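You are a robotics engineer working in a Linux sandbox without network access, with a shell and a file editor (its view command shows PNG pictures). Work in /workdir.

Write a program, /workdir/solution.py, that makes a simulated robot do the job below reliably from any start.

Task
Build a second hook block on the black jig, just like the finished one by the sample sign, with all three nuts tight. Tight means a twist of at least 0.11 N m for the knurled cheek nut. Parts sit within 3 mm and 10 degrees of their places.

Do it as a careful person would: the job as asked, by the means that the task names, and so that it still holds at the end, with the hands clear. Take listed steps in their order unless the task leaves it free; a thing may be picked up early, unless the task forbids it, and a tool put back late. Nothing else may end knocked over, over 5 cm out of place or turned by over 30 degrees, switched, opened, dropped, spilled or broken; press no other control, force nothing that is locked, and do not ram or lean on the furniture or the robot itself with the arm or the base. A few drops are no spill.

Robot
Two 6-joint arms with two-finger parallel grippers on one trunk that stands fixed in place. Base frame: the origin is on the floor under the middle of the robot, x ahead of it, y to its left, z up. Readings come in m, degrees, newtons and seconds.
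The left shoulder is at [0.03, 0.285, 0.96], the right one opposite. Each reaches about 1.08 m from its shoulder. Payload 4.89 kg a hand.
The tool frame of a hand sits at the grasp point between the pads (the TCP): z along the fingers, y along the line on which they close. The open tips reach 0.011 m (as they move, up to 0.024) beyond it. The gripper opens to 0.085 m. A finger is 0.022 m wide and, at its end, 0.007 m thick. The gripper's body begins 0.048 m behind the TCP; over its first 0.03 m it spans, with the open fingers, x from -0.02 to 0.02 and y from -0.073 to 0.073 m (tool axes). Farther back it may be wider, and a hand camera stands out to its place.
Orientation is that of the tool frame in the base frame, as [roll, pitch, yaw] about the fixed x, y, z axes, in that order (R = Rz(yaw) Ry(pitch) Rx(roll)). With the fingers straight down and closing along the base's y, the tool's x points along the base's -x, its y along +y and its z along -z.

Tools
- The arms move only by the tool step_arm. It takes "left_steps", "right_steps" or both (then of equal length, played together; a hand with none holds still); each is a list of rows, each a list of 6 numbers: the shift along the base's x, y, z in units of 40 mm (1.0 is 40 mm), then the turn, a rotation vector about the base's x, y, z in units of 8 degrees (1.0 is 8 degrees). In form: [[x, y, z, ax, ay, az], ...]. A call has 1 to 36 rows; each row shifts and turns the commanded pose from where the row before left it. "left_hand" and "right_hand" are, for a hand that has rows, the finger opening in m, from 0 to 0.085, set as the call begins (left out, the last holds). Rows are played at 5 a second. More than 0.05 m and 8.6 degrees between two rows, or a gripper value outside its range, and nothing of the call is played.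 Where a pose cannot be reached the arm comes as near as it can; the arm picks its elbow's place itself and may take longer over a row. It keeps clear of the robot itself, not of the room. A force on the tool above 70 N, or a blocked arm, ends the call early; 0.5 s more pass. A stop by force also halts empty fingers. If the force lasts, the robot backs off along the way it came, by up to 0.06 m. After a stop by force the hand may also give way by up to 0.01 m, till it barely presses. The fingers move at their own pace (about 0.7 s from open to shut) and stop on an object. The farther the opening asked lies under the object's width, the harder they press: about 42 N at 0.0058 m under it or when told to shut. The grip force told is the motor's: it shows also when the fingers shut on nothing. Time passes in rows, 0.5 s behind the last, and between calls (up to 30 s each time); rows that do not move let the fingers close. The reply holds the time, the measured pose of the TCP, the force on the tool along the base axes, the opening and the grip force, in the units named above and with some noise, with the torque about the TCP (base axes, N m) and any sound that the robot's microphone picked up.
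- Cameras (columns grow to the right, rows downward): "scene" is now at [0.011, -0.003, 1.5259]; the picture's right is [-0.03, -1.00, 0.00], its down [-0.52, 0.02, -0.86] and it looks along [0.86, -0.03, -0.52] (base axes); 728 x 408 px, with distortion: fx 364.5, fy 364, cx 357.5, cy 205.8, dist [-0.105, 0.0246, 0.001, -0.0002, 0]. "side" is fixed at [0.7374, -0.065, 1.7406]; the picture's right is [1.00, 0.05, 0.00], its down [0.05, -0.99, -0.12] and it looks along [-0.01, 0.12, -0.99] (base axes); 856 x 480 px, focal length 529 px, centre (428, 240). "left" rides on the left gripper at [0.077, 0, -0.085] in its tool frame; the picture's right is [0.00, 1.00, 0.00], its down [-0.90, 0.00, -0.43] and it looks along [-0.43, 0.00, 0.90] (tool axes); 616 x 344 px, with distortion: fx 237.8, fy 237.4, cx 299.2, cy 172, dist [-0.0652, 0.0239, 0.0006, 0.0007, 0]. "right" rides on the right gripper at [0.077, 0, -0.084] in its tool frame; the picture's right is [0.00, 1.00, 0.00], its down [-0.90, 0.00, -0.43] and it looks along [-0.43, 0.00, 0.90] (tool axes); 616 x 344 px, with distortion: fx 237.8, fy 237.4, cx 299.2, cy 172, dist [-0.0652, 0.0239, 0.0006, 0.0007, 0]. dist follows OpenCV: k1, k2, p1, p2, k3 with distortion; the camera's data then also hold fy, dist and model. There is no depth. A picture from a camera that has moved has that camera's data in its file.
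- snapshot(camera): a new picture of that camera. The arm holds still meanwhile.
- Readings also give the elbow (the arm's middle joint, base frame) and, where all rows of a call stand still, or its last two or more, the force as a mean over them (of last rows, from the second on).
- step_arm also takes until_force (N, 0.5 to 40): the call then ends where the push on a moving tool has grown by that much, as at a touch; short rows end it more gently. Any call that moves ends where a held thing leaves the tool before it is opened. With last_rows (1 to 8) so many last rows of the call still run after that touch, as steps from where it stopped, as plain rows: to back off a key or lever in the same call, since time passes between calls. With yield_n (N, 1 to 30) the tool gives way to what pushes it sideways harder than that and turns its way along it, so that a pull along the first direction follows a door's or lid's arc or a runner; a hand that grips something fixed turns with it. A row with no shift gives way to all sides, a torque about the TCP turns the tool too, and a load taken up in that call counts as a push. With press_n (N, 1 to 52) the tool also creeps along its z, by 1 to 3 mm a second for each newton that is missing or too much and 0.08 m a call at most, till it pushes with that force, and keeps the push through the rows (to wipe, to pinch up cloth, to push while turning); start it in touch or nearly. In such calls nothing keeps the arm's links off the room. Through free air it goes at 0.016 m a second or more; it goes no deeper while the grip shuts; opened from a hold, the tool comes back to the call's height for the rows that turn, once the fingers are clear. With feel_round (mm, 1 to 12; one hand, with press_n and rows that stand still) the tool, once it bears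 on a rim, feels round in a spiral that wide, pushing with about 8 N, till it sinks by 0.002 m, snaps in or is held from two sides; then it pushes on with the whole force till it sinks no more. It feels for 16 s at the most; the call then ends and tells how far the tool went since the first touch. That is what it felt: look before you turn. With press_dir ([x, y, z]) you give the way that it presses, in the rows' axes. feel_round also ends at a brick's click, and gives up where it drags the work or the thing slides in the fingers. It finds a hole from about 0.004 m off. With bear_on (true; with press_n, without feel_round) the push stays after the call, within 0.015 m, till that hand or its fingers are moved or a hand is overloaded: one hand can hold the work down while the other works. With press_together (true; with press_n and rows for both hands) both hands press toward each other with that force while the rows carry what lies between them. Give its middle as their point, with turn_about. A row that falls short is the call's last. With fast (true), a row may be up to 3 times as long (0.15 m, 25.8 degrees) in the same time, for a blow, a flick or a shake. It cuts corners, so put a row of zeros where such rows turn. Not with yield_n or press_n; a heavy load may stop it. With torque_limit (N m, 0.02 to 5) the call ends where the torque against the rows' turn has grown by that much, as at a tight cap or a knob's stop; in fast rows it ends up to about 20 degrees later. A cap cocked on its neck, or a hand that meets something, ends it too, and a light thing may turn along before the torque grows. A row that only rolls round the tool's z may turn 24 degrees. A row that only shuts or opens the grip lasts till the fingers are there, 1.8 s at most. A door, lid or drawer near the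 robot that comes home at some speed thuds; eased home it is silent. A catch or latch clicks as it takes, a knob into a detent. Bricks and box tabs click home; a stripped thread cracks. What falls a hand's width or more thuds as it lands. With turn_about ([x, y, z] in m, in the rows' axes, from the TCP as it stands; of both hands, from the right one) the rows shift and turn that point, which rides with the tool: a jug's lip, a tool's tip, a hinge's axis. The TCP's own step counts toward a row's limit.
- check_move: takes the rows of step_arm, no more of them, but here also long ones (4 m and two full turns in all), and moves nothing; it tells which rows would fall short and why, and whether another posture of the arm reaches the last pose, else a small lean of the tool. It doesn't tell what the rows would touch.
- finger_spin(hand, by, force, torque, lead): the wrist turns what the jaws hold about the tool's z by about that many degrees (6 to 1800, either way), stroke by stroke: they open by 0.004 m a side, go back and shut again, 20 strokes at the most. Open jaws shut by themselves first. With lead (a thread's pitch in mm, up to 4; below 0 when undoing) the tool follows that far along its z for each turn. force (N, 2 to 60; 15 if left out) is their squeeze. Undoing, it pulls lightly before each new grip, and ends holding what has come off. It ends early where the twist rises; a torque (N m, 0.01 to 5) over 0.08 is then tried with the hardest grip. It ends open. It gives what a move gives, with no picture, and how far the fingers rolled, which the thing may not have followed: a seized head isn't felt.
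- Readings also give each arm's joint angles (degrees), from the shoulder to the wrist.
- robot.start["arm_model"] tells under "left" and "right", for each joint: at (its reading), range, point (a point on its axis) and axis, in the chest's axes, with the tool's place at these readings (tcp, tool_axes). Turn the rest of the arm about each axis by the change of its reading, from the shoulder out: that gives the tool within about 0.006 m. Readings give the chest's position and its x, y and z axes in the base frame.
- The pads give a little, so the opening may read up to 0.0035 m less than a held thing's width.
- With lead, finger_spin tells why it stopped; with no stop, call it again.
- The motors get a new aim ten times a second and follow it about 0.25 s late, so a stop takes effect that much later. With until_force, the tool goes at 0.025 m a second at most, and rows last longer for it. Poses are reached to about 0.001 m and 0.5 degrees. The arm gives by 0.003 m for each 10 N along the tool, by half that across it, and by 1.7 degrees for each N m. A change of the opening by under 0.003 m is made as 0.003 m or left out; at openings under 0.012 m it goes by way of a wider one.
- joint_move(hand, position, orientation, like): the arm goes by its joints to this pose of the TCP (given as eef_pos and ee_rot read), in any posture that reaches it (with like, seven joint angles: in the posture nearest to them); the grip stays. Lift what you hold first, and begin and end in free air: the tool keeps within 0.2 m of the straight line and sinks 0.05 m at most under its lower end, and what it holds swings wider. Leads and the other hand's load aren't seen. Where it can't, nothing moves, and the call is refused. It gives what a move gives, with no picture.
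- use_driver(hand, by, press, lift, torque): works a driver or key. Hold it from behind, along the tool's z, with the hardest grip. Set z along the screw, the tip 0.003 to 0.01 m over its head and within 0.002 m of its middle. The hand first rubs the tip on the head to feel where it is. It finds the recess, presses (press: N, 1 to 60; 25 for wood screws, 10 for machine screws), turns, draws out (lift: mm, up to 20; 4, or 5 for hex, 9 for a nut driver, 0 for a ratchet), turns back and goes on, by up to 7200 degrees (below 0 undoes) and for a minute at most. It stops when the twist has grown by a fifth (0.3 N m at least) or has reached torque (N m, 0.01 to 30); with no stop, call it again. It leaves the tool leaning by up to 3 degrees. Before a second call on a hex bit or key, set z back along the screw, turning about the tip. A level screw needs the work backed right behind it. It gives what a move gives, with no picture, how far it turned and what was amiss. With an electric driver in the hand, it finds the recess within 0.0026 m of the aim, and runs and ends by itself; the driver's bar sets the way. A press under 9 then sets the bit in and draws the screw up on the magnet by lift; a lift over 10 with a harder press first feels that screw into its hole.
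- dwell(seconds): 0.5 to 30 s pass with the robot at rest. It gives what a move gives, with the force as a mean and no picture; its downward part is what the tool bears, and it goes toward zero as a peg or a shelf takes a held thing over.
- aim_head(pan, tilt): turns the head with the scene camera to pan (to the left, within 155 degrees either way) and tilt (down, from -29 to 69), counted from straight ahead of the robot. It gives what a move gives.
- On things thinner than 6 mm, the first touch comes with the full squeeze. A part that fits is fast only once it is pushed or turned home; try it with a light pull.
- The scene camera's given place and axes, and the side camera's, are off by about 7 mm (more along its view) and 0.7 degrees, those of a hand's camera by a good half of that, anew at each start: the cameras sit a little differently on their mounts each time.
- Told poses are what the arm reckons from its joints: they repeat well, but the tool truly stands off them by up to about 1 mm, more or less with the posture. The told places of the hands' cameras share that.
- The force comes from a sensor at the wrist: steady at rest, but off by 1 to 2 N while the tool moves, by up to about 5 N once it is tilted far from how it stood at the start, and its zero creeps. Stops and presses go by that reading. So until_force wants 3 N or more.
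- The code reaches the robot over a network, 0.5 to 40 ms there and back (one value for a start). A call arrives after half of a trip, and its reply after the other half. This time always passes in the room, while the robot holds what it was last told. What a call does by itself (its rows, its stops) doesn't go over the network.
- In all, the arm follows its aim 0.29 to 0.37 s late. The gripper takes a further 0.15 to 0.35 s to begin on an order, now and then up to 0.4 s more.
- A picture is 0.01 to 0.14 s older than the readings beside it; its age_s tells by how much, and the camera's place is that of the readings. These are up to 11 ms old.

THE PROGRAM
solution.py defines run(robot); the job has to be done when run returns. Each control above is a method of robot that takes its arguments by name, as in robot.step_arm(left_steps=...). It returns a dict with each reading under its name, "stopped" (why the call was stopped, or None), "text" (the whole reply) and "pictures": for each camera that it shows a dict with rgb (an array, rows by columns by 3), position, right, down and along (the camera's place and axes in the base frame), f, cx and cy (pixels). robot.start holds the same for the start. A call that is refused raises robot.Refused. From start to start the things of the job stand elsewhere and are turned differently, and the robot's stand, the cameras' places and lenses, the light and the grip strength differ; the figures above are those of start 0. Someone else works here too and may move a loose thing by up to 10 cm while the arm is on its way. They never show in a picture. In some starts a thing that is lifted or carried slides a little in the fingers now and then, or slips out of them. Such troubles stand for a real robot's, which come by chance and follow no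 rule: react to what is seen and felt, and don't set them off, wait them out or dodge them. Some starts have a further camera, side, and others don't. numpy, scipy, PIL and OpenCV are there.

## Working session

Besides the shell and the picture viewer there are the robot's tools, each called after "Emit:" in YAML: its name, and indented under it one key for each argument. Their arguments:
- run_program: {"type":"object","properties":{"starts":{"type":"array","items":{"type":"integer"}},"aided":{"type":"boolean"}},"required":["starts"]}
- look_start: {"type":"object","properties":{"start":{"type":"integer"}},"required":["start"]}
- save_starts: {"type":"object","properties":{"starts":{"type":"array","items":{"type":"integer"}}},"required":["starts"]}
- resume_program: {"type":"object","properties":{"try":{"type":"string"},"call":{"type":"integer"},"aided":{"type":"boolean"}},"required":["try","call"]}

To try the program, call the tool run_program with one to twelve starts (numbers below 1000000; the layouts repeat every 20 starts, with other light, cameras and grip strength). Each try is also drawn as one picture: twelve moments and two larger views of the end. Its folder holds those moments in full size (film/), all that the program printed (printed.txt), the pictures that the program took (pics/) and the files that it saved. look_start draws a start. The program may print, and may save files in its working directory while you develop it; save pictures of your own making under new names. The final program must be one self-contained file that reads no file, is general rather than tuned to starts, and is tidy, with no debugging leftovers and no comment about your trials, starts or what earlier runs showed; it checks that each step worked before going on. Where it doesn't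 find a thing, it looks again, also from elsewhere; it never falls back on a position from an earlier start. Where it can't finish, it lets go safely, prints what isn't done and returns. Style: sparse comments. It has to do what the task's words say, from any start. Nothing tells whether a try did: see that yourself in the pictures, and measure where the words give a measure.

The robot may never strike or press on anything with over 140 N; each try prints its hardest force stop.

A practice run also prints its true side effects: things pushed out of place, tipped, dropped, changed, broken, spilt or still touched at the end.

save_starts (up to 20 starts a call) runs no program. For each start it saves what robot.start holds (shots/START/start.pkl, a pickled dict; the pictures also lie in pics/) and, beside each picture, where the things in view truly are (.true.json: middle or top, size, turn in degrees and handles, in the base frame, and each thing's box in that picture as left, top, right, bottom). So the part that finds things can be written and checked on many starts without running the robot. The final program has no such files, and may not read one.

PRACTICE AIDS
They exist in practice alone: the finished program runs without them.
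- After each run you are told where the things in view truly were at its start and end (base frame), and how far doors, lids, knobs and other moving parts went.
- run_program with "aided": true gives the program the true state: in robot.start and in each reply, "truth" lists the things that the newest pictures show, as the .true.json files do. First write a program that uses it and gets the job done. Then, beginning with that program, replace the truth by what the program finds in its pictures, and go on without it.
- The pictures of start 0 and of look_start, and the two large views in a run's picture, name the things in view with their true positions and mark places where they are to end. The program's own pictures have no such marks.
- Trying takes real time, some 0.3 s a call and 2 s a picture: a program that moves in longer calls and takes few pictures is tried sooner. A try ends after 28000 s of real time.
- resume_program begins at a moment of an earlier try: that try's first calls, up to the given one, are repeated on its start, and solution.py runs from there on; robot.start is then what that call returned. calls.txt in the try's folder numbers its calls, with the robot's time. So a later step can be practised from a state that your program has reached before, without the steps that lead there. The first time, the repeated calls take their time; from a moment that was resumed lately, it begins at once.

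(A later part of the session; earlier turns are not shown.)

```bash
cd /workdir; grep -A22 "plan front" runs/019_start76/dbg.txt | cut -c1-140 | head -40; python3 dev/lg.py runs/019_start76 1.0 3 - 163:188; grep -A32 "plan front" runs/019_start68/dbg.txt | cut -c1-140 | head -50
```

```text
[156] === plan front cheek 4.89 right (np.float64(241.14654358485086), 0) -15.88
[159] found front cheek 0.65 [690.45, 29.77, 769.05, 241.23] 0.84 eye [13.64, -0.65, -153.86]
[163] close [-0.56, 0.32, 0.0] 0.73
[164] touch 759.96 760.05
[167] gripped 35.2 21.7 top [3.1, 0.53, 18.35] held [2.75, 0.37, 18.35] -0.06 0.66
[168] !!! TROUBLE stopped in row 6 (right hand): the held thing left the tool; the commanded pose is now the measured one [692.4, 32.4, 840.
[171] jig 0.59 [752.36, -68.74, 776.05, 225.53] 0.62
[188] seen front cheek [709.95, 35.04, 769.05, 204.98] 0.63
[188] seen nut [612.29, -99.65, 760.05, 0.0] 0.88
[188] seen nut [523.28, -132.23, 760.05, 0.0] 0.86
[188] seen nut [579.34, -70.47, 760.05, 0.0] 0.75
[188] !!! TROUBLE the front cheek is out of reach [872.8, 158.1, 906.7] 85.2
[192] jig 0.58 [752.29, -68.65, 776.05, 225.53] 0.62
[209] seen front cheek [710.83, 35.12, 769.05, 204.36] 0.59
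[209] seen nut [523.43, -131.63, 760.05, 0.0] 0.9
[209] seen nut [579.55, -70.88, 760.05, 0.0] 0.86
[209] seen nut [612.52, -100.14, 760.05, 0.0] 0.86
[209] !!! TROUBLE the front cheek is out of reach [887.8, 237.8, 905.8] 85.2
[213] jig 0.58 [752.25, -68.55, 776.05, 225.6] 0.64
[230] seen nut [579.74, -70.53, 760.05, 0.0] 0.91
[230] seen nut [523.51, -131.72, 760.05, 0.0] 0.85
[230] seen nut [612.68, -99.75, 760.05, 0.0] 0.8
[233] seated? front cheek 0 [1.13, 0.06, 0.0, 0.32] 0.2 False
--
[257] === plan front cheek 40.35 right (np.float64(204.92115481290213), 24) 20.64
[260] found front cheek 0.5 [709.74, 35.23, 769.05, 204.98] 0.43 eye [11.97, -0.25, -137.74]
[263] close [-0.25, 0.53, 0.11] 0.36
[264] touch 767.04 760.05
[264] !!! TROUBLE the bench was not felt where it was seen [711.4, 35.6, 791.3] 49.2
[268] jig 0.58 [752.17, -68.53, 776.05, 225.6] 0.65
[285] seen nut [523.65, -131.86, 760.05, 0.0] 0.9
[285] seen nut [612.68, -99.91, 760.05, 0.0] 0.87
[285] seen nut [579.85, -70.69, 760.05, 0.0] 0.84
[288] seated? front cheek 0 [1.24, -0.36, 0.0, 0.24] 0.19 False
[290] seated? front cheek 60 [0.06, 0.69, 0.0, -0.21] 0.2 False
[292] seated? front cheek -60 [-0.93, 0.52, 0.0, 0.43] 0.19 False
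[292] !!! TROUBLE the front cheek was not found [789.6, -103.3, 851.6] 85.2
[295] jig 0.59 [752.29, -68.44, 776.05, 225.53] 0.64
[312] seen nut [579.73, -70.29, 760.05, 0.0] 0.92
[312] seen nut [523.33, -131.46, 760.05, 0.0] 0.84
[153] === plan front cheek 6.72 right (np.float64(274.91181670947367), 0) -4.58
[156] found front cheek 0.71 [749.75, -2.91, 769.09, 275.43] 0.89 eye [18.71, -0.83, -155.47]
[160] close [0.02, 0.15, -0.0] 0.76
[161] touch 760.08 760.09
[164] gripped 35.2 21.1 top [3.44, -0.09, 18.31] held [3.19, 0.19, 18.31] -0.04 0.73
[167] held 35.2 [0.11, -0.4, -0.0] -0.24 0.8
[167] jig 0.46 [831.32, -16.29, 776.09, 270.48] 0.58
[169] over 0 0 [-0.07, -0.49, -15.32] 0.07
[170] sunk 13.61 [0.07, -0.79, -13.61] [-0.8, 0.8, 1.2]
[173] over 1 0 [0.96, 0.33, -15.81] 0.07
[174] sunk 13.51 [0.75, 0.42, -13.51] [-0.8, 0.3, 1.2]
[176] over -1 0 [-1.24, 0.3, -15.12] 0.07
[177] sunk 13.71 [-1.14, 0.1, -13.72] [-1.0, 0.6, 0.8]
[179] over 0 1 [0.25, 1.22, -15.11] 0.07
[180] sunk 13.61 [-0.06, 1.41, -13.61] [-0.6, 0.5, 0.4]
[182] over 0 -1 [0.07, -0.68, -15.11] 0.07
[183] sunk 13.41 [-0.18, -0.99, -13.41] [-0.8, 0.3, 0.5]
[185] over 2 0 [2.06, 0.44, -15.0] 0.07
[186] sunk 12.61 [2.45, 0.15, -12.6] [-1.0, 0.2, -0.3]
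[188] over -2 0 [-2.2, 0.29, -15.01] 0.07
[189] sunk 13.71 [-2.4, 0.48, -13.71] [-1.1, 0.3, 0.2]
[192] over 1 1 [0.85, 1.53, -16.21] 0.07
[193] sunk 11.91 [1.49, 1.03, -11.9] [-0.3, -1.0, 0.4]
[196] over 1 -1 [1.57, -0.86, -14.31] 0.07
[197] sunk 12.81 [1.61, -0.47, -12.8] [-1.0, -0.1, 0.6]
[198] !!! TROUBLE the front cheek does not go onto its pin [832.0, -14.3, 833.2] 34.8
[207] jig 0.6 [830.85, -15.64, 776.09, 270.48] 0.65
[224] seen front cheek [749.66, -1.16, 769.09, 275.56] 0.9
[224] seen nut [666.14, -46.84, 760.09, 0.0] 0.72
[224] seen nut [668.25, -238.44, 760.09, 0.0] 0.7
[224] seen nut [691.88, -173.77, 760.09, 0.0] 0.7
[224] === plan front cheek 6.93 right (np.float64(275.55687471547606), 0) -5.08
[227] found front cheek 0.72 [750.17, 0.03, 769.09, 275.9] 0.89 eye [18.66, -0.05, -154.24]
[232] close [-0.24, 0.13, -0.0] 0.81
[233] touch 759.98 760.09
[236] gripped 35.2 21.6 top [2.97, 0.35, 18.51] held [2.83, -0.04, 18.5] -0.07 0.72
[239] held 35.2 [0.17, 0.03, 0.0] -0.17 0.79
[239] jig 0.46 [831.25, -14.89, 776.09, 270.7] 0.59
[241] over 0 0 [0.33, 0.27, -14.71] -0.25
[242] sunk 0.6 [0.28, -0.13, -0.6] [-0.3, 0.7, 0.9]
[245] seated? front cheek 0 [0.11, 0.02, 0.0, -0.16] 0.74 True
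[247] jig 0.64 [831.1, -14.93, 776.09, 270.77] 0.54
[247] hook 0.88 -0.4 0.66
[247] === plan middle nut 11.1 right (np.float64(195.0), 0) 0.0
[249] found nut 0.83 [691.67, -174.09, 760.09, 0.0] 0.8 eye [7.99, -0.44, -170.77]
[252] close [-0.93, -0.01, 0.0] 0.67
[253] touch 759.86 760.09
[256] gripped 20.0 22.1 top [0.41, -0.49, 25.4] held [-0.42, -0.37, 25.41] 0.0 0.8
[257] !!! TROUBLE stopped in row 7 (right hand): the held thing left the tool; the commanded pose is now the measured one [691.7, -174.0, 84
[260] jig 0.67 [831.41, -15.33, 776.09, 270.6] 0.7
```

View /workdir/view/m.png

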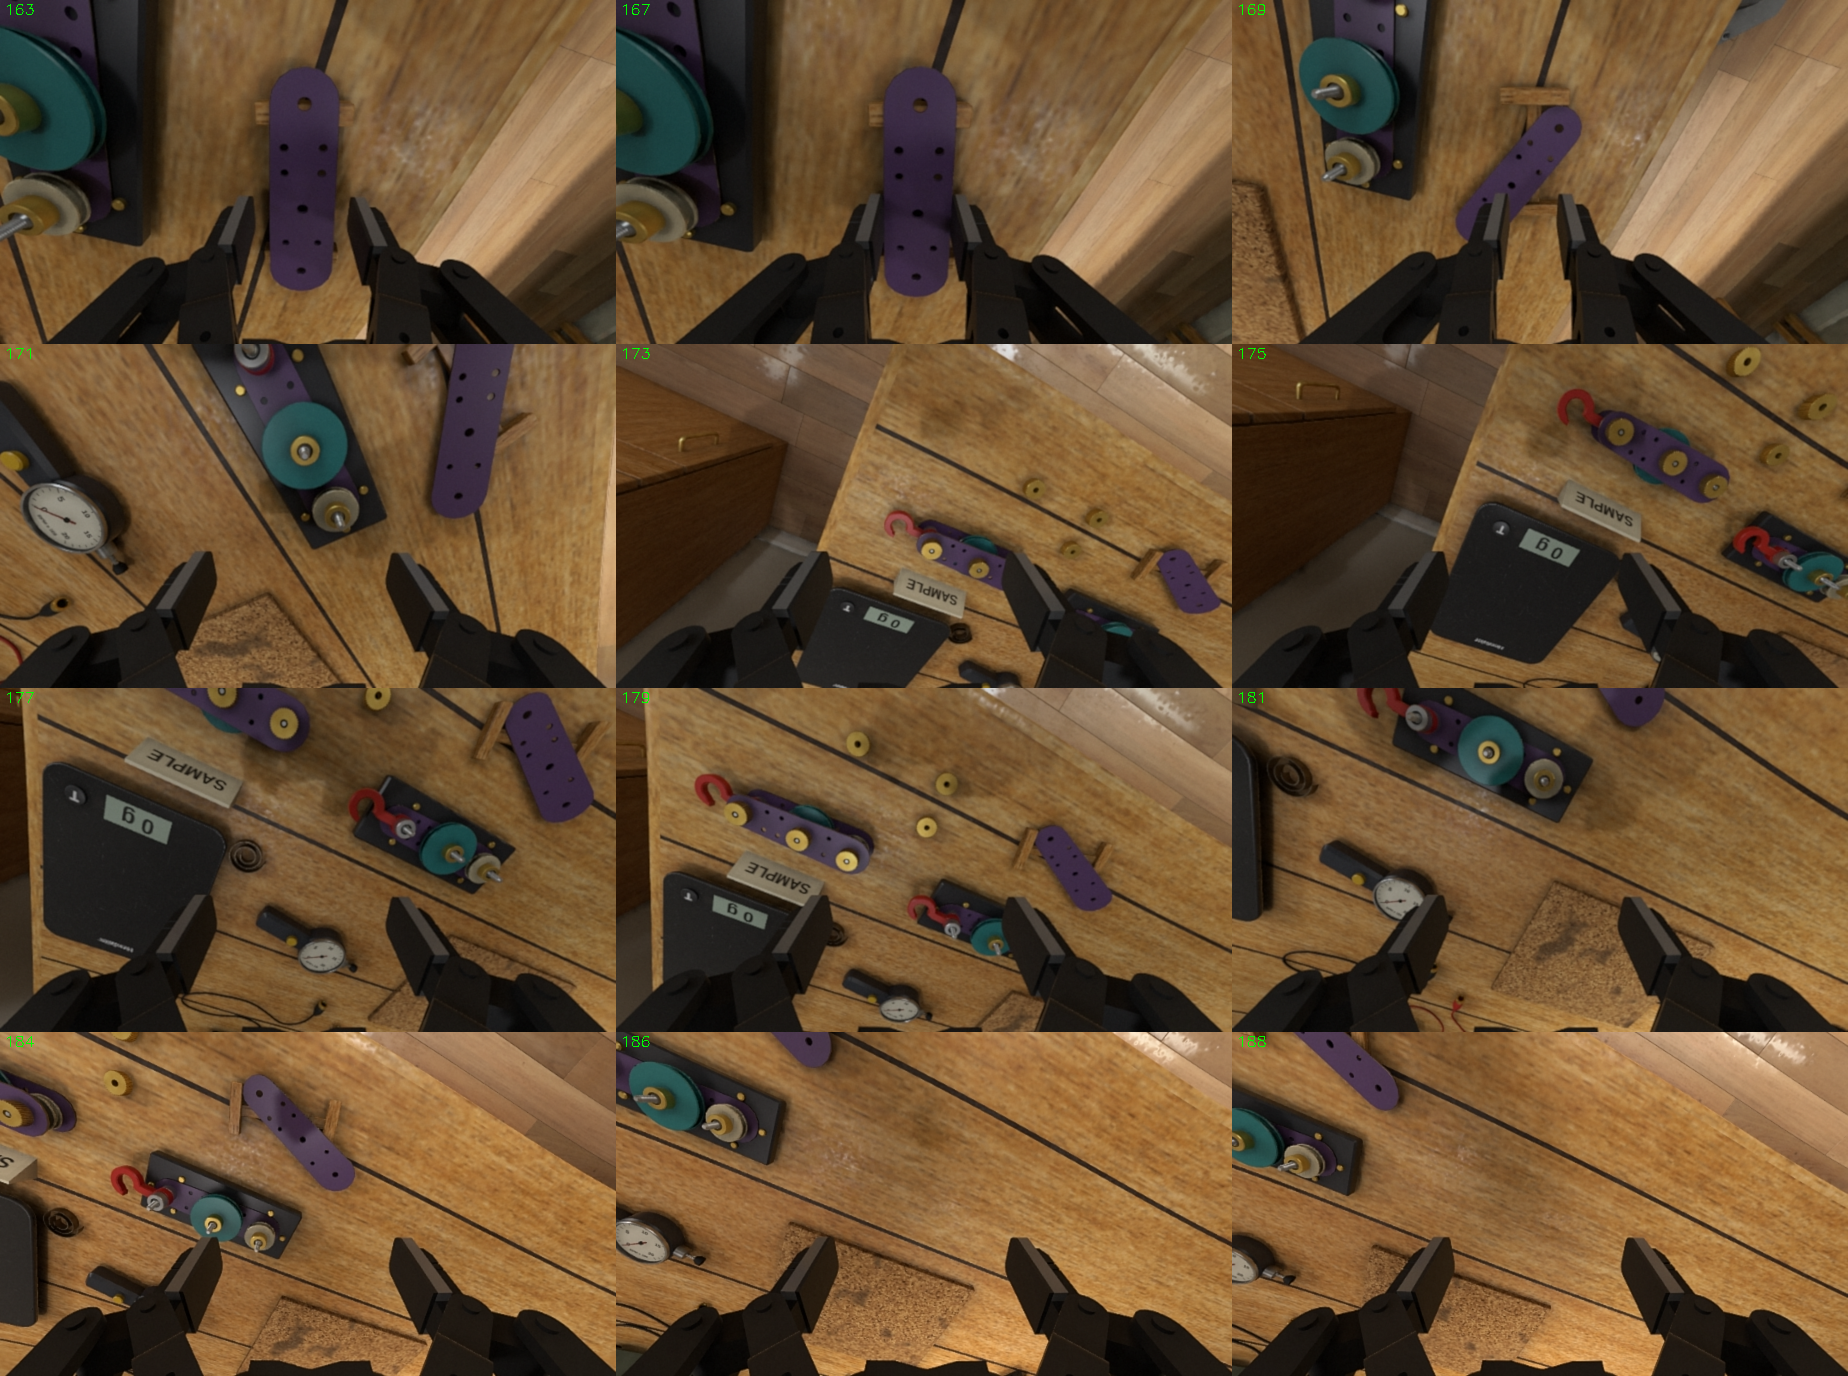

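```bash
cd /workdir; ls dev; wc -l dev/p*.py; cat dev/p6_job.py
```

```text
base.py
build.sh
calls.py
cfg.py
ex1.py
ex2.py
ex3.py
ex4.py
ex5.py
geo.py
lg.py
mont.py
off.py
old
p1_head.py
p2_shapes.py
p3_vision.py
p4_arm.py
p5_plan.py
p6_job.py
presses.py
rec.py
   47 dev/p1_head.py
  103 dev/p2_shapes.py
  237 dev/p3_vision.py
  185 dev/p4_arm.py
   96 dev/p5_plan.py
  618 dev/p6_job.py
   17 dev/presses.py
 1303 total
# ---------------------------------------------------------------- the job

ATTEMPTS = 7
OVERVIEWS = ((700, 0), (560, 0), (820, -200), (820, 200), (600, -300), (600, 300))
CARRYING = 18.0  # a row's length with a part in the fingers
SNUG, ENOUGH, TIGHT = 0.07, 0.15, 0.2  # a nut's twist in N m: on the cheek, accepted, aimed at


class Thing:
    def __init__(self, kind, pose):
        self.kind, self.pose = kind, np.array(pose, float)
        self.raised, self.blocked = 0.0, []

    def penalty(self, yaw):
        """Hand yaws near one at which the fingers met something are avoided."""
        return sum(30 * np.cos(np.radians(yaw - other)) ** 2 for other in self.blocked)


class Hold:
    """A part in the fingers, and the place it was taken from."""

    def __init__(self, arm, kind, pose, lean):
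        self.arm, self.kind, self.origin, self.lean = arm, kind, pose.copy(), lean
        self.offset = (pose[:3] - arm.tcp) @ arm.axes
        self.twist = pose[3] - arm.yaw
        self.seen = self.offset

    def pose(self):
        return np.r_[self.arm.tcp + self.arm.axes @ self.offset, self.arm.yaw + self.twist]

    def hand_at(self, pose, up=0.0):
        """TCP, yaw and lean that bring the part to up over pose."""
        yaw = pose[3] - self.twist
        return pose[:3] + up * UP - tool_axes(yaw, self.lean) @ self.offset, yaw, self.lean


def touch_nut(stroke, centre):
    """Sets the finger tips on a nut; gives the twist read in free air and the nut's height over its seat."""
    arm, lean, first, _ = stroke
    tcp = centre + (NUT_HEIGHT + 9 + finger_drop(12, lean)) * UP + corner_offset(lean) * heading(first)
    arm.move(tcp + 4 * UP, first, lean, stride=20, opening=12)
    arm.move(tcp, first, lean, stride=4, until_force=5)
    arm.home_in(tcp, first, lean)
    zero = arm.twist(centre, 4)
    arm.sink(14, 4, 1)
    dbg('nut top', arm.lowest - centre[2] - NUT_HEIGHT, arm.tcp - tcp, arm.reading('wrist_force'), zero)
    return zero, arm.lowest - centre[2] - NUT_HEIGHT


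def press_nut(stroke, centre, zero):
    """Turns a nut by the tips that bear on it, which twists harder than a grip; gives the twist reached."""
    arm, lean, _, last = stroke
    felt = [0.0]
    while felt[-1] < TIGHT and arm.yaw > last + 7:
        resisted = sum(twist > SNUG for twist in felt)
        if resisted > 12 or len(felt) > 10 and max(felt) < SNUG / 2:
            break
        way = arm.axes[:, 2] - UP
        arm.orbit(-7.5, corner_offset(lean), press_n=min(24 + 2 * resisted, 40),
                  press_dir=(way / np.linalg.norm(way)).tolist())
        felt.append(arm.twist(centre, 3 if arm.twist(centre) - zero > ENOUGH - 0.02 else 1) - zero)
        dbg('press', felt[-1] * 10, arm.reading('wrist_force'), arm.tcp - centre)
    return max(felt)


def run_nut_down(stroke, centre, angle):
    """Turns a nut between the fingers by angle, stroke by stroke, or till it bears on the cheek."""
    arm, lean, first, last = stroke
    tcp = gripping(NUT, np.r_[centre, 0], first, lean) + 1.2 * UP
    arm.move(tcp + 20 * UP, first, lean, opening=NUT.width + 8)
    arm.move(tcp, first, lean, stride=4, until_force=5)
    for left in np.arange(angle, 0, last - first):
        arm.orbit(first - arm.yaw, overhang(lean))
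        arm.home_in(tcp, first, lean)
        zero = arm.twist(centre)
        arm.jaws(NUT.width - 8)
        if not arm.holds(NUT):
            raise Trouble("the nut is not between the fingers")
        stopped = arm.orbit(max(last - first, -left), overhang(lean), torque_limit=ENOUGH)
        snug = stopped or arm.twist(centre) - zero > SNUG
        dbg('stroke', left, arm.yaw - first, stopped, (arm.twist(centre) - zero) * 10, arm.width, arm.reading('grip_force'), arm.reading('wrist_force'), arm.tcp - centre)
        arm.jaws(NUT.width + 8)
        if snug and left < 1000:
            break
    arm.move(arm.tcp + 20 * UP)


class Job:
    def __init__(self, robot):
        self.rig = Rig(robot)
        self.jig = self.sample = self.rest = self.active = self.hold = None
        self.loose, self.done, self.known, self.blocked, self.touches = [], [], [], [], []
        self.tight, self.surveys, self.stale = set(), 0, True

    # ------------------------------------------------------------ what is where

    @property
    def bench(self):
        return self.jig[2] - JIG_HEIGHT

    @property
    def safe_height(self):
        return self.jig[2] + PIN_TIP + 10

    def seat_pose(self, seat):
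        return np.r_[point_on(self.jig, seat.along, up=seat.height), self.jig[3]]

    def things(self, kind):
        return [thing for thing in self.loose if thing.kind is kind]

    def wanted(self, kind):
        return sum(seat.kind is kind and seat not in self.done for seat in SEATS)

    def blocks(self, without=None):
        blocks = placed_blocks(JIG_BLOCKS, self.jig)
        for known, pose in ((SAMPLE.blocks, self.sample), (REST_BLOCKS, self.rest)):
            if pose is not None:
                blocks += placed_blocks(known, pose)
        for seat in self.done:
            blocks += placed_blocks(seat.kind.blocks, self.seat_pose(seat))
        for thing in self.loose:
            if thing is not without:
                blocks += placed_blocks(thing.kind.blocks, thing.pose)
        return blocks

    def free_spots(self, margin, blocks):
        """Places on the bench, amid the things seen so far, that have margin of room round them."""
        hull = cv2.convexHull(np.float32([self.jig[:2], self.sample[:2], *self.known]))
        spots = [np.r_[point_on(self.jig, along, across, -JIG_HEIGHT), 0]
                 for along in range(-250, 251, 20) for across in range(-160, 41, 20)]
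        return [spot for spot in spots if room_at(spot, blocks) > margin
                and cv2.pointPolygonTest(hull, (float(spot[0]), float(spot[1])), True) > 0]

    def outline(self):
        """The jig's edges as seen from above, with the parts that are on it."""
        lines = JIG.lines
        for seat in self.done:
            cover = placed_blocks(seat.kind.blocks, np.array([seat.along, 0, seat.height, 0]))
            lines = np.vstack([lines[gaps(lines, cover) >= 0],
                               shifted(seat.kind.shape, seat.along, seat.height).lines])
        return shape([lines])

    def screens(self, over=0.0):
        """Drums for the parts on the jig that stand higher than over and hide what is behind them."""
        drums = [(seat.along + along + x, 0, radius + 0.5, seat.height + (7 if radius > 12 and top > 8 else 0),
                  seat.height + top) for seat in self.done for along, length, _, radius, top in seat.kind.blocks
                 for x in np.linspace(-length, length, int(length / 4) + 1)]
        return np.array([drum for drum in drums if drum[4] > over]).reshape(-1, 5)

    # ------------------------------------------------------------ getting about

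    def rise(self, arm):
        if self.jig is not None and arm.lowest < self.safe_height - 6:
            arm.move(arm.tcp + (self.safe_height - arm.lowest) * UP, stride=20)

    def park(self, arm):
        self.rise(arm)
        arm.move(np.array([430.0, 380 * arm.side, 1020]), 180, 0)

    def travel(self, arm, tcp, yaw, lean, opening=None):
        if self.active is not arm:
            self.park(self.rig.left if arm is self.rig.right else self.rig.right)
            self.active = arm
        self.rise(arm)
        arm.move(arm.drawn_in(tcp, yaw, lean), yaw, lean, CARRYING if self.hold else 40, opening=opening)

    def nearest_arm(self, point):
        return min(self.rig.arms, key=lambda arm: apart(arm.foot, point))

    def look_down(self, arm, point, height, yaw, lean=0, opening=None, back=70.0):
        """A picture from over point, with the TCP at that height and the fingers out of the way."""
        slant = np.radians(lean)
        back = (back - (height - point[2]) * np.sin(slant)) / np.cos(slant)
        self.travel(arm, np.r_[point[:2], height] - back * heading(yaw), yaw, lean, opening)
        return arm.look()

    def look_from(self, point, turn, opening=85):
        arm = self.nearest_arm(point)
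        self.jig[2] = arm.bench + JIG_HEIGHT
        return self.look_down(arm, point, self.jig[2] + 75, arm.swing(point) + 180 + turn, 0, opening, 50)

    # ------------------------------------------------------------ finding

    def find_jig(self):
        model = self.outline()
        height, doubt = (775.0, 50) if self.sample is None else (self.jig[2], 0)
        for spot in OVERVIEWS:
            arm = self.nearest_arm(spot)
            self.travel(arm, np.r_[spot, 1020.0], 180, 0, opening=85)
            view = arm.look()
            if self.sample is not None:
                view.mask(placed(SAMPLE_SHAPE.lines, self.sample))
            rough = best_of(matches(view, model, view.ahead(z), 330, np.arange(0, 360, 4.0), 2.5)[0]
                            for z in around(height, doubt, 25))
            sight = (rough.pose[:3] - view.eye) / (rough.pose[2] - view.eye[2])
            match = best_of(matches(view, model, rough.pose[:3] + up * sight, 8, around(rough.pose[3], 4), 1.2)[0]
                            for up in around(0, 0.72 * doubt, 6))
            dbg('find_jig', rough.pose, rough.support, match.pose, match.support)
            if match.support > 0.48:
                self.jig = match.pose
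                return
        raise Trouble("the jig was not found")

    def calibrate(self, arm):
        """Looks at the bare jig from several sides to learn how the hand's camera really sits."""
        views, poses = [], []
        for turn, lean, ahead in ((0, 15, 10), (-70, 0, 20), (0, 0, 60), (70, 0, 20), (0, 0, 0)):
            yaw = arm.swing(self.jig) + 180 + turn
            self.travel(arm, self.jig[:3] - ahead * heading(yaw) + 80 * UP, yaw, lean, opening=85)
            arm.mount = np.zeros(6)
            view = arm.look()
            rough = best_of(matches(view, JIG, self.jig + (0, 0, dz, 0), 25, around(self.jig[3], 3), 1.0)[0]
                            for dz in around(0, 15, 5))
            found = fit([view], JIG, rough.pose, (0, 1, 2, 3), (4, 3, 2, 1.25))
            dbg('cal', rough.pose, rough.support, found.pose, found.support)
            if found.support > 0.5:
                views.append(view)
                poses.append(found.pose)
        if len(views) < 4 or np.ptp(poses, axis=0)[:2].max() > 20:
            raise Trouble("the jig is not where it was seen")
        arm.mount, self.jig = fit_mount(views, poses)
        arm.bench, arm.sightings = self.bench, (views, poses)
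        dbg('seen mount', arm.name, arm.mount, self.jig)

    def prepare(self):
        self.find_jig()
        for arm in self.rig.arms:
            if arm.bench is None:
                self.calibrate(arm)

    def feel_bench(self, arm):
        """Touches a free spot of the bench, which settles the camera's place along the fingers."""
        if self.stale:
            self.survey()
        spots = [(apart(spot, self.jig) + 10 * max(0, arm.posture(spot[:3] + 90 * UP, 180)[0] - 770), spot)
                 for spot in self.free_spots(36, self.blocks())
                 if all(apart(spot, touch) > 30 for touch in self.touches)]
        if not spots:
            raise Trouble("no free spot of the bench was seen")
        spot = min(spots, key=lambda pair: pair[0])[1]
        yaw, tcp = arm.swing(spot) + 180, np.r_[spot[:2], arm.bench + finger_reach(20)]
        self.travel(arm, tcp + (self.safe_height - self.bench) * UP, yaw, 0, opening=20)
        arm.move(tcp + 7 * UP, stride=5, until_force=5)
        touched = arm.sink(16, 3, 1)
        known = abs(arm.lowest - arm.bench) < 2 or any(abs(arm.lowest - touch[2]) < 1 for touch in self.touches)
        self.touches.append(np.r_[spot[:2], arm.lowest])
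        if not (touched and known):
            raise Trouble("the bench was not felt where it was seen")
        arm.bench = arm.lowest
        arm.mount, jig = fit_mount(*arm.sightings, arm.bench + JIG_HEIGHT)
        self.jig[2] = jig[2]
        dbg('mount', arm.name, arm.mount, jig, 'at', spot)
        self.rise(arm)

    def see_jig(self, view):
        """Takes the jig's exact place from a close view; tells whether it was there."""
        closed = any(seat.kind is CHEEK for seat in self.done)
        screens = self.screens(STACK + PLATE if closed else 0)
        rough = matches(view, self.outline(), self.jig, 12, around(self.jig[3], 4), 0.8)[0]
        found = fit([view], CLOSED_BLOCK if closed else JIG, rough.pose, (0, 1, 3), screens=screens)
        if not closed:
            found = fit([view], BACK_CHEEK, found.pose, (0, 1, 3), (2, 1.25), screens)
        dbg('jig', rough.support, found.pose, found.support)
        if found.support > 0.42:
            self.jig = found.pose
        return found.support > 0.42

    def check_jig(self):
        for turn in (0, 50, -50, 0, 90):
            if self.see_jig(self.look_from(self.jig, turn)):
                return
            if turn:
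                self.find_jig()
        raise Trouble("the jig can't be made out")

    def survey(self):
        """Looks over the bench round the jig, from other spots each time, and lists the loose parts."""
        shift, turn, height = ((0, 0, 115), (45, 25, 130), (-45, -25, 130))[self.surveys % 3]
        self.surveys += 1
        spots = [point_on(self.jig, along + shift, across + shift / 2)
                 for along, across in ((280, -120), (280, 0), (95, 0), (95, -120),
                                       (-95, -120), (-95, 0), (-280, 0), (-280, -120))]
        views, yaw = [], self.jig[3] - 90 + turn
        for spot in sorted(spots, key=lambda spot: self.nearest_arm(spot) is not self.active):
            views.append(self.look_down(self.nearest_arm(spot), spot, self.jig[2] + height, yaw, 0, 85, 27))
        self.loose, self.stale = [], False
        samples = search(views, SAMPLE, self.bench)
        if samples and samples[0].support > 0.55:
            self.sample = samples[0].pose
        if self.sample is None:
            self.stale = True
            raise Trouble("the sample was not found")
        for kind in filter(self.wanted, PARTS):
            heights = (REST_HEIGHT, 0) if kind is CHEEK else (0,)
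            found = [each for up in heights for each in search(views, kind, self.bench + up)]
            for pose, support in sorted(found, key=lambda each: -each.support):
                if support < (0.6 if kind.is_round else 0.55) or len(self.things(kind)) == self.wanted(kind):
                    break
                if room_at(pose, self.blocks()) > 3 or kind is CHEEK and apart(pose, self.jig) > 40:
< truncated lines 331-354 >
...d, found.pose))
            if found.support > 0.4 and apart(found.pose, pose) < 3 and seen.shows(kind, found.pose):
                return True
        return False

    # ------------------------------------------------------------ carrying

    def pick(self, thing, grasp):
        arm, yaw, lean = grasp
        kind, free = thing.kind, freedom(thing.kind)
        thing.pose[2] = arm.bench + thing.raised
        lift = self.safe_height - thing.pose[2]
        middle = point_on(thing.pose, BOWL / 2 if kind is HOOK else 0)
        height = gripping(kind, thing.pose, yaw, lean)[2] + lift
        view = self.look_down(arm, middle, height, yaw, lean, kind.width + 2 * FINGER_PLAY,
                              70 if kind.is_round else 60)
        rough = matches(view, kind.shape, thing.pose, 14, around(thing.pose[3], 0 if kind.is_round else 8, 2), 0.7)[0]
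        found = fit([view], kind.shape, rough.pose, free)
        dbg('found', kind.name, rough.support, found.pose, found.support, 'eye', (view.eye - found.pose[:3]) @ arm.axes)
        if found.support < 0.38 or not view.shows(kind, found.pose):
            raise Trouble(f"the {kind.name} is not where it was seen")
        yaw += wrap(found.pose[3] - thing.pose[3])
        pose = thing.pose = found.pose

        tcp = gripping(kind, pose, yaw, lean)
        tcp[2] = max(tcp[2], arm.bench + finger_drop(kind.width, lean) + 0.3)
        arm.move(tcp + lift * UP, yaw, lean)
        self.blocked.append((pose, yaw))
        arm.move(tcp + 4 * UP, yaw, lean, stride=5, until_force=5)
        arm.home_in(tcp + 4 * UP, yaw, lean)
        close = fit([arm.look()], kind.shape, pose, free)
        dbg('close', (close.pose - pose)[:3] @ arm.axes, close.support)
        if close.support < 0.33 or apart(close.pose, pose) > 4:
            self.blocked.pop()
            raise Trouble(f"the {kind.name} has been moved")
        touched = arm.sink(16, 3, 1)
        felt = arm.lowest - arm.bench
        dbg('touch', arm.lowest, arm.bench)
        # A sheave's rim is high enough to be taken with a finger standing on something flat.
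        if not touched or not -3 < felt < (9 if kind in (TEAL, CREAM) else 3):
            raise Trouble("the bench was not felt where it was seen")
        self.blocked.pop()
        arm.move(np.r_[arm.tcp[:2], max(tcp[2] + felt * (felt < 3), arm.tcp[2] + 0.7)])

        arm.jaws(kind.width - 8)
        self.hold = Hold(arm, kind, pose, lean)
        held = fit([arm.look()], kind.shape, pose, free)
        dbg('gripped', arm.width, arm.reading('grip_force'), 'top', (pose[:3] - arm.tcp) @ arm.axes, 'held', (held.pose[:3] - arm.tcp) @ arm.axes, held.pose[3] - pose[3], held.support)
        if not arm.holds(kind) or held.support < 0.3:
            raise Trouble(f"the {kind.name} is not gripped well")
        # The jaws centre the part across them; along them the view from above is the better one.
        across = arm.axes[:, 1]
        centred = held.pose[:3] if kind is CHEEK else (held.pose[:3] + arm.tcp) / 2
        pose = np.r_[pose[:3] + across * (across @ (centred - pose[:3])), held.pose[3]]
        self.hold = Hold(arm, kind, pose, lean)
        self.hold.seen = (held.pose[:3] - arm.tcp) @ arm.axes
        self.loose.remove(thing)
        arm.move(*self.hold.hand_at(pose, lift), stride=15)

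    def set_down(self, pose):
        hold, arm = self.hold, self.hold.arm
        if apart(hold.pose(), pose) > 3:
            arm.move(arm.tcp + max(0, self.safe_height - hold.pose()[2]) * UP, stride=15)
            arm.move(*hold.hand_at(pose, self.safe_height - pose[2]), stride=CARRYING)
        arm.move(*hold.hand_at(pose, min(20, hold.pose()[2] - pose[2])), stride=15)
        arm.sink(24, 3)
        self.let_go()

    def let_go(self):
        arm, self.hold = self.hold.arm, None
        arm.jaws(arm.width + 9)
        self.rise(arm)

    def stage(self, thing):
        """Brings a part that no arm can take straight to its seat to a free spot between the arms."""
        blocks = self.blocks(thing)
        spots = self.free_spots(np.hypot(*thing.kind.shape.lines[:, :2].T).max() + 20, blocks)
        spots.sort(key=lambda spot: max(apart(spot, arm.foot) for arm in self.rig.arms))
        plan = best_transfer(self.rig.arms, thing, spots[:3], True, blocks, self.safe_height)
        if not plan:
            raise Trouble(f"the {thing.kind.name} is out of reach")
        dbg('stage', plan.cost, plan.grasp.arm.name, plan.grasp[1:], plan.goal)
        self.pick(thing, plan.grasp)
        self.set_down(plan.goal)
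        return self.note(thing.kind, plan.goal)

    def check_hold(self, view):
        """Makes sure that the part has not slid in the fingers, and blanks it out of the view."""
        hold, arm, kind = self.hold, self.hold.arm, self.hold.kind
        held = fit([view], kind.shape, hold.pose(), freedom(kind))
        slide = np.linalg.norm((held.pose[:3] - arm.tcp) @ arm.axes - hold.seen)
        turn = held.pose[3] - hold.pose()[3]
        dbg('held', arm.width, (held.pose[:3] - arm.tcp) @ arm.axes - hold.seen, turn, held.support)
        if not arm.holds(kind) or held.support < 0.33 or slide > 2 or abs(turn) > 5:
            raise Trouble(f"the {kind.name} has slid in the fingers")
        hold.twist += turn
        lines = kind.shape.lines[:, :3] * (1.1, 1.1, 1)
        view.mask(placed(np.vstack([lines, lines * (1, 1, 0)]), held.pose))

    def put(self, seat, yaw):
        """Lowers the held part onto its pin; where it stops short, it tries a little aside."""
        hold, arm, kind = self.hold, self.hold.arm, seat.kind
        self.jig[2] = arm.bench + JIG_HEIGHT
        goal = np.r_[self.seat_pose(seat)[:3], yaw]
        tcp, hand_yaw, lean = hold.hand_at(goal, self.safe_height - goal[2])
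        aside = 60 * heading(hand_yaw + 90) * (kind is CHEEK)
        aside *= np.sign(aside @ (arm.foot - tcp))
        middle = np.r_[(goal[:2] + self.jig[:2]) / 2, self.jig[2] + STACK]
        view = self.look_down(arm, middle + aside, tcp[2], hand_yaw, lean, back=55)
        self.check_hold(view)
        if not self.see_jig(view):
            raise Trouble("the jig is not where it was seen")
        goal = np.r_[self.seat_pose(seat)[:3], yaw if kind.is_round else self.jig[3]]
        arm.move(*hold.hand_at(goal, self.safe_height - goal[2]), stride=CARRYING)
        # A nut stops on the thread's start; a part well down its pin slides the rest by itself.
        near = 7.3 if kind is NUT else 2.5 if seat.height else 6
        height = PIN_TIP + 0.5 - seat.height
        arm.move(*hold.hand_at(goal, height + 2), stride=4, until_force=5)
        for along, across in ((0, 0), (1, 0), (-1, 0), (0, 1), (0, -1), (2, 0), (-2, 0), (1, 1), (1, -1)):
            aim = goal + np.r_[1.1 * arm.axes[:2, :2] @ (along, across), 0, 0]
            arm.home_in(*hold.hand_at(aim, height + 2))
            dbg('over', along, across, (hold.pose()[:3] - goal[:3]) @ arm.axes, wrap(hold.pose()[3] - goal[3]))
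            arm.sink(height + 4, 4, 1 if height < 15 else 2)
            height = hold.pose()[2] - goal[2]
            if near < height < PIN_TIP - 4 - seat.height:
                dbg('firm from', height, arm.reading('wrist_force'))
                arm.sink(height + 3, 10, 1)
                height = hold.pose()[2] - goal[2]
            dbg('sunk', height, (hold.pose()[:3] - goal[:3]) @ arm.axes, arm.reading('wrist_force'))
            if height < near:
                break
            arm.move(arm.tcp + 2 * UP)
        else:
            raise Trouble(f"the {seat.name} does not go onto its pin")
        if seat.height == 0:
            arm.move(arm.tcp + 1.5 * UP)
        self.let_go()

    def install(self, seat):
        kind = seat.kind
        if self.stale or not self.things(kind):
            self.survey()
            if len(self.things(kind)) < self.wanted(kind) and self.is_seated(seat):
                return self.done.append(seat)
        if not self.things(kind):
            raise Trouble(f"the {kind.name} was not found")

        def plan_for(thing):
            return best_transfer(self.rig.arms, thing, [self.seat_pose(seat)], kind.is_round,
                                 self.blocks(thing), self.safe_height), thing

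        plan, thing = min(map(plan_for, self.things(kind)), key=lambda pair: pair[0].cost if pair[0] else np.inf)
        if not plan or abs(plan.grasp.lean) > 24 and apart(thing.pose, self.nearest_arm(thing.pose).foot) > 900:
            plan, thing = plan_for(self.stage(thing))
        if not plan:
            raise Trouble(f"the {seat.name}'s place is out of reach")
        dbg('=== plan', seat.name, plan.cost, plan.grasp.arm.name, plan.grasp[1:], plan.goal[3] - thing.pose[3])
        self.pick(thing, plan.grasp)
        self.put(seat, plan.goal[3])
        if not self.is_seated(seat, plan.grasp.arm.look()):
            raise Trouble(f"the {seat.name} is not on its pin")
        self.done.append(seat)

    # ------------------------------------------------------------ finishing

    def hook_error(self):
        """How far the hook is swung away from the block's axis."""
        for turn in (0, 60, -60):
            view = self.look_from(point_on(self.jig, HOOK_PIN), turn)
            if self.see_jig(view):
                pose = self.seat_pose(HOOK_SEAT)
                rough = matches(view, BOWL_SHAPE, pose, 1, around(pose[3], 60, 2))[0]
                found = fit([view], BOWL_SHAPE, np.r_[pose[:3], rough.pose[3]], (3,))
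                dbg('hook', rough.support, found.pose[3] - pose[3], found.support)
                if found.support > 0.35 and view.shows(HOOK, found.pose):
                    return found.pose[3] - pose[3]
        raise Trouble("the hook can't be made out")

    def straighten_hook(self):
        """Closes the fingers loosely on the hook's bowl, which swings it into line."""
        error = self.hook_error()
        if abs(error) < 4:
            return
        bowl = HOOK._replace(width=30, grip=2)
        pose = np.r_[point_on(self.jig, HOOK_PIN + BOWL + 1, up=HOOK_SEAT.height), self.jig[3]]
        blocks = placed_blocks(CHEEK.blocks, self.seat_pose(CHEEK_SEAT))
        cost, arm, yaw, lean = min(((pose_cost(arm, bowl, pose, yaw, lean, blocks, self.safe_height) + abs(lean),
                                     arm, yaw, lean) for arm, yaw, lean
                                    in product(self.rig.arms, hand_yaws(bowl, pose), LEANS)), key=lambda way: way[0])
        if np.isinf(cost):
            raise Trouble("the hook is out of reach")
        tcp = gripping(bowl, pose, yaw, lean)
        opening = bowl.width + 10 + 2 * BOWL * abs(np.sin(np.radians(error)))
        self.travel(arm, tcp + (self.safe_height - pose[2]) * UP, yaw, lean, opening)
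        arm.move(tcp, yaw, lean, stride=5, until_force=5)
        arm.home_in(tcp, yaw, lean)
        arm.jaws(bowl.width + 1)
        arm.jaws(bowl.width + 10)
        if abs(self.hook_error()) > 6:
            raise Trouble("the hook is askew")

    def tighten(self, seat):
        """Runs a nut down its thread between the fingers and tightens it under their tips."""
        blocks = [block for block in self.blocks() if apart(block, self.seat_pose(seat)) > 1 or block[5] > 12]
        stroke = best_stroke(self.rig.arms, self.seat_pose(seat), blocks, self.safe_height)
        if not stroke:
            raise Trouble(f"the {seat.name} is out of reach")
        arm, lean, first, last = stroke
        dbg('=== stroke', seat.name, arm.name, lean, first, last)
        self.jig[2] = arm.bench + JIG_HEIGHT
        view = self.look_down(arm, self.seat_pose(seat), self.jig[2] + 75, (first + last) / 2, lean, 12, 55)
        if not self.see_jig(view):
            raise Trouble("the jig is not where it was seen")
        centre = self.seat_pose(seat)[:3]
        for _ in range(4):
            zero, gap = touch_nut(stroke, centre)
            if gap < -3:
                self.done.remove(seat)
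                raise Trouble(f"the {seat.name} is not on its pin")
            twist = press_nut(stroke, centre, zero) if gap < 1.5 else 0.0
            arm.play([np.r_[UP * 9 / 40, 0, 0, 0]] * 2 + [STILL] * 2)
            dbg('zero after', arm.twist(centre, 2) - zero)
            if twist > ENOUGH:
                print(seat.name, round(twist, 3))  # dbg
                self.tight.add(seat.name)
                return self.rise(arm)
            run_nut_down(stroke, centre, 360 * max(gap, 0.2) / PITCH + 300)
        raise Trouble(f"the {seat.name} does not get tight")

    def complete(self, seat):
        self.tight.discard(seat.name)
        if seat not in self.done:
            self.install(seat)
        if seat.kind is CHEEK:
            self.straighten_hook()
        if seat.kind is NUT and SPIN:
            self.tighten(seat)

    def recover(self):
        """Frees the hand, putting back what it holds, and looks at the jig anew."""
        self.stale = True
        if self.hold and self.hold.arm.holds(self.hold.kind):
            self.set_down(self.hold.origin)
        self.hold = None
        if self.active:
            if self.active.reading("grip_force") > 5:
                self.active.jaws(self.active.width + 9)
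            self.rise(self.active)
        if all(arm.bench for arm in self.rig.arms):
            self.check_jig()

    def insist(self, step, *arguments):
        for attempt in range(ATTEMPTS):
            try:
                if attempt:
                    self.recover()
                return step(*arguments)
            except Trouble as trouble:
                dbg('!!! TROUBLE', trouble, self.active.tcp, self.active.width)
                print(f'[{_N[0]}]', str(trouble)[:70])  # dbg
                self.active.look()  # dbg
                if attempt == ATTEMPTS - 1:
                    raise

    def build(self):
        self.insist(self.prepare)
        for arm in self.rig.arms:
            self.insist(self.feel_bench, arm)
        for seat in SEATS + NUT_SEATS[:-1]:
            self.insist(self.complete, seat)
        self.insist(self.straighten_hook)

    def withdraw(self):
        try:
            if self.hold and self.hold.arm.holds(self.hold.kind):
                self.set_down(self.hold.origin)
        finally:
            if self.active:
                if self.active.reading("grip_force") > 5:
                    self.active.jaws(self.active.width + 9)
                self.park(self.active)


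def run(robot):
    job, faults = Job(robot), []
    for step in (job.build, job.withdraw):
        try:
            step()
        except (Trouble, robot.Refused) as trouble:
            faults.append(str(trouble))
    left = [f"{seat.name} not fitted" for seat in SEATS if seat not in job.done]
    left += [f"{seat.name} not tight" for seat in job.done if seat.kind is NUT and seat.name not in job.tight]
    if faults:
        print("Not finished:", "; ".join(faults + left))
    else:
        print("The hook block is built and its three nuts are tight.")
```

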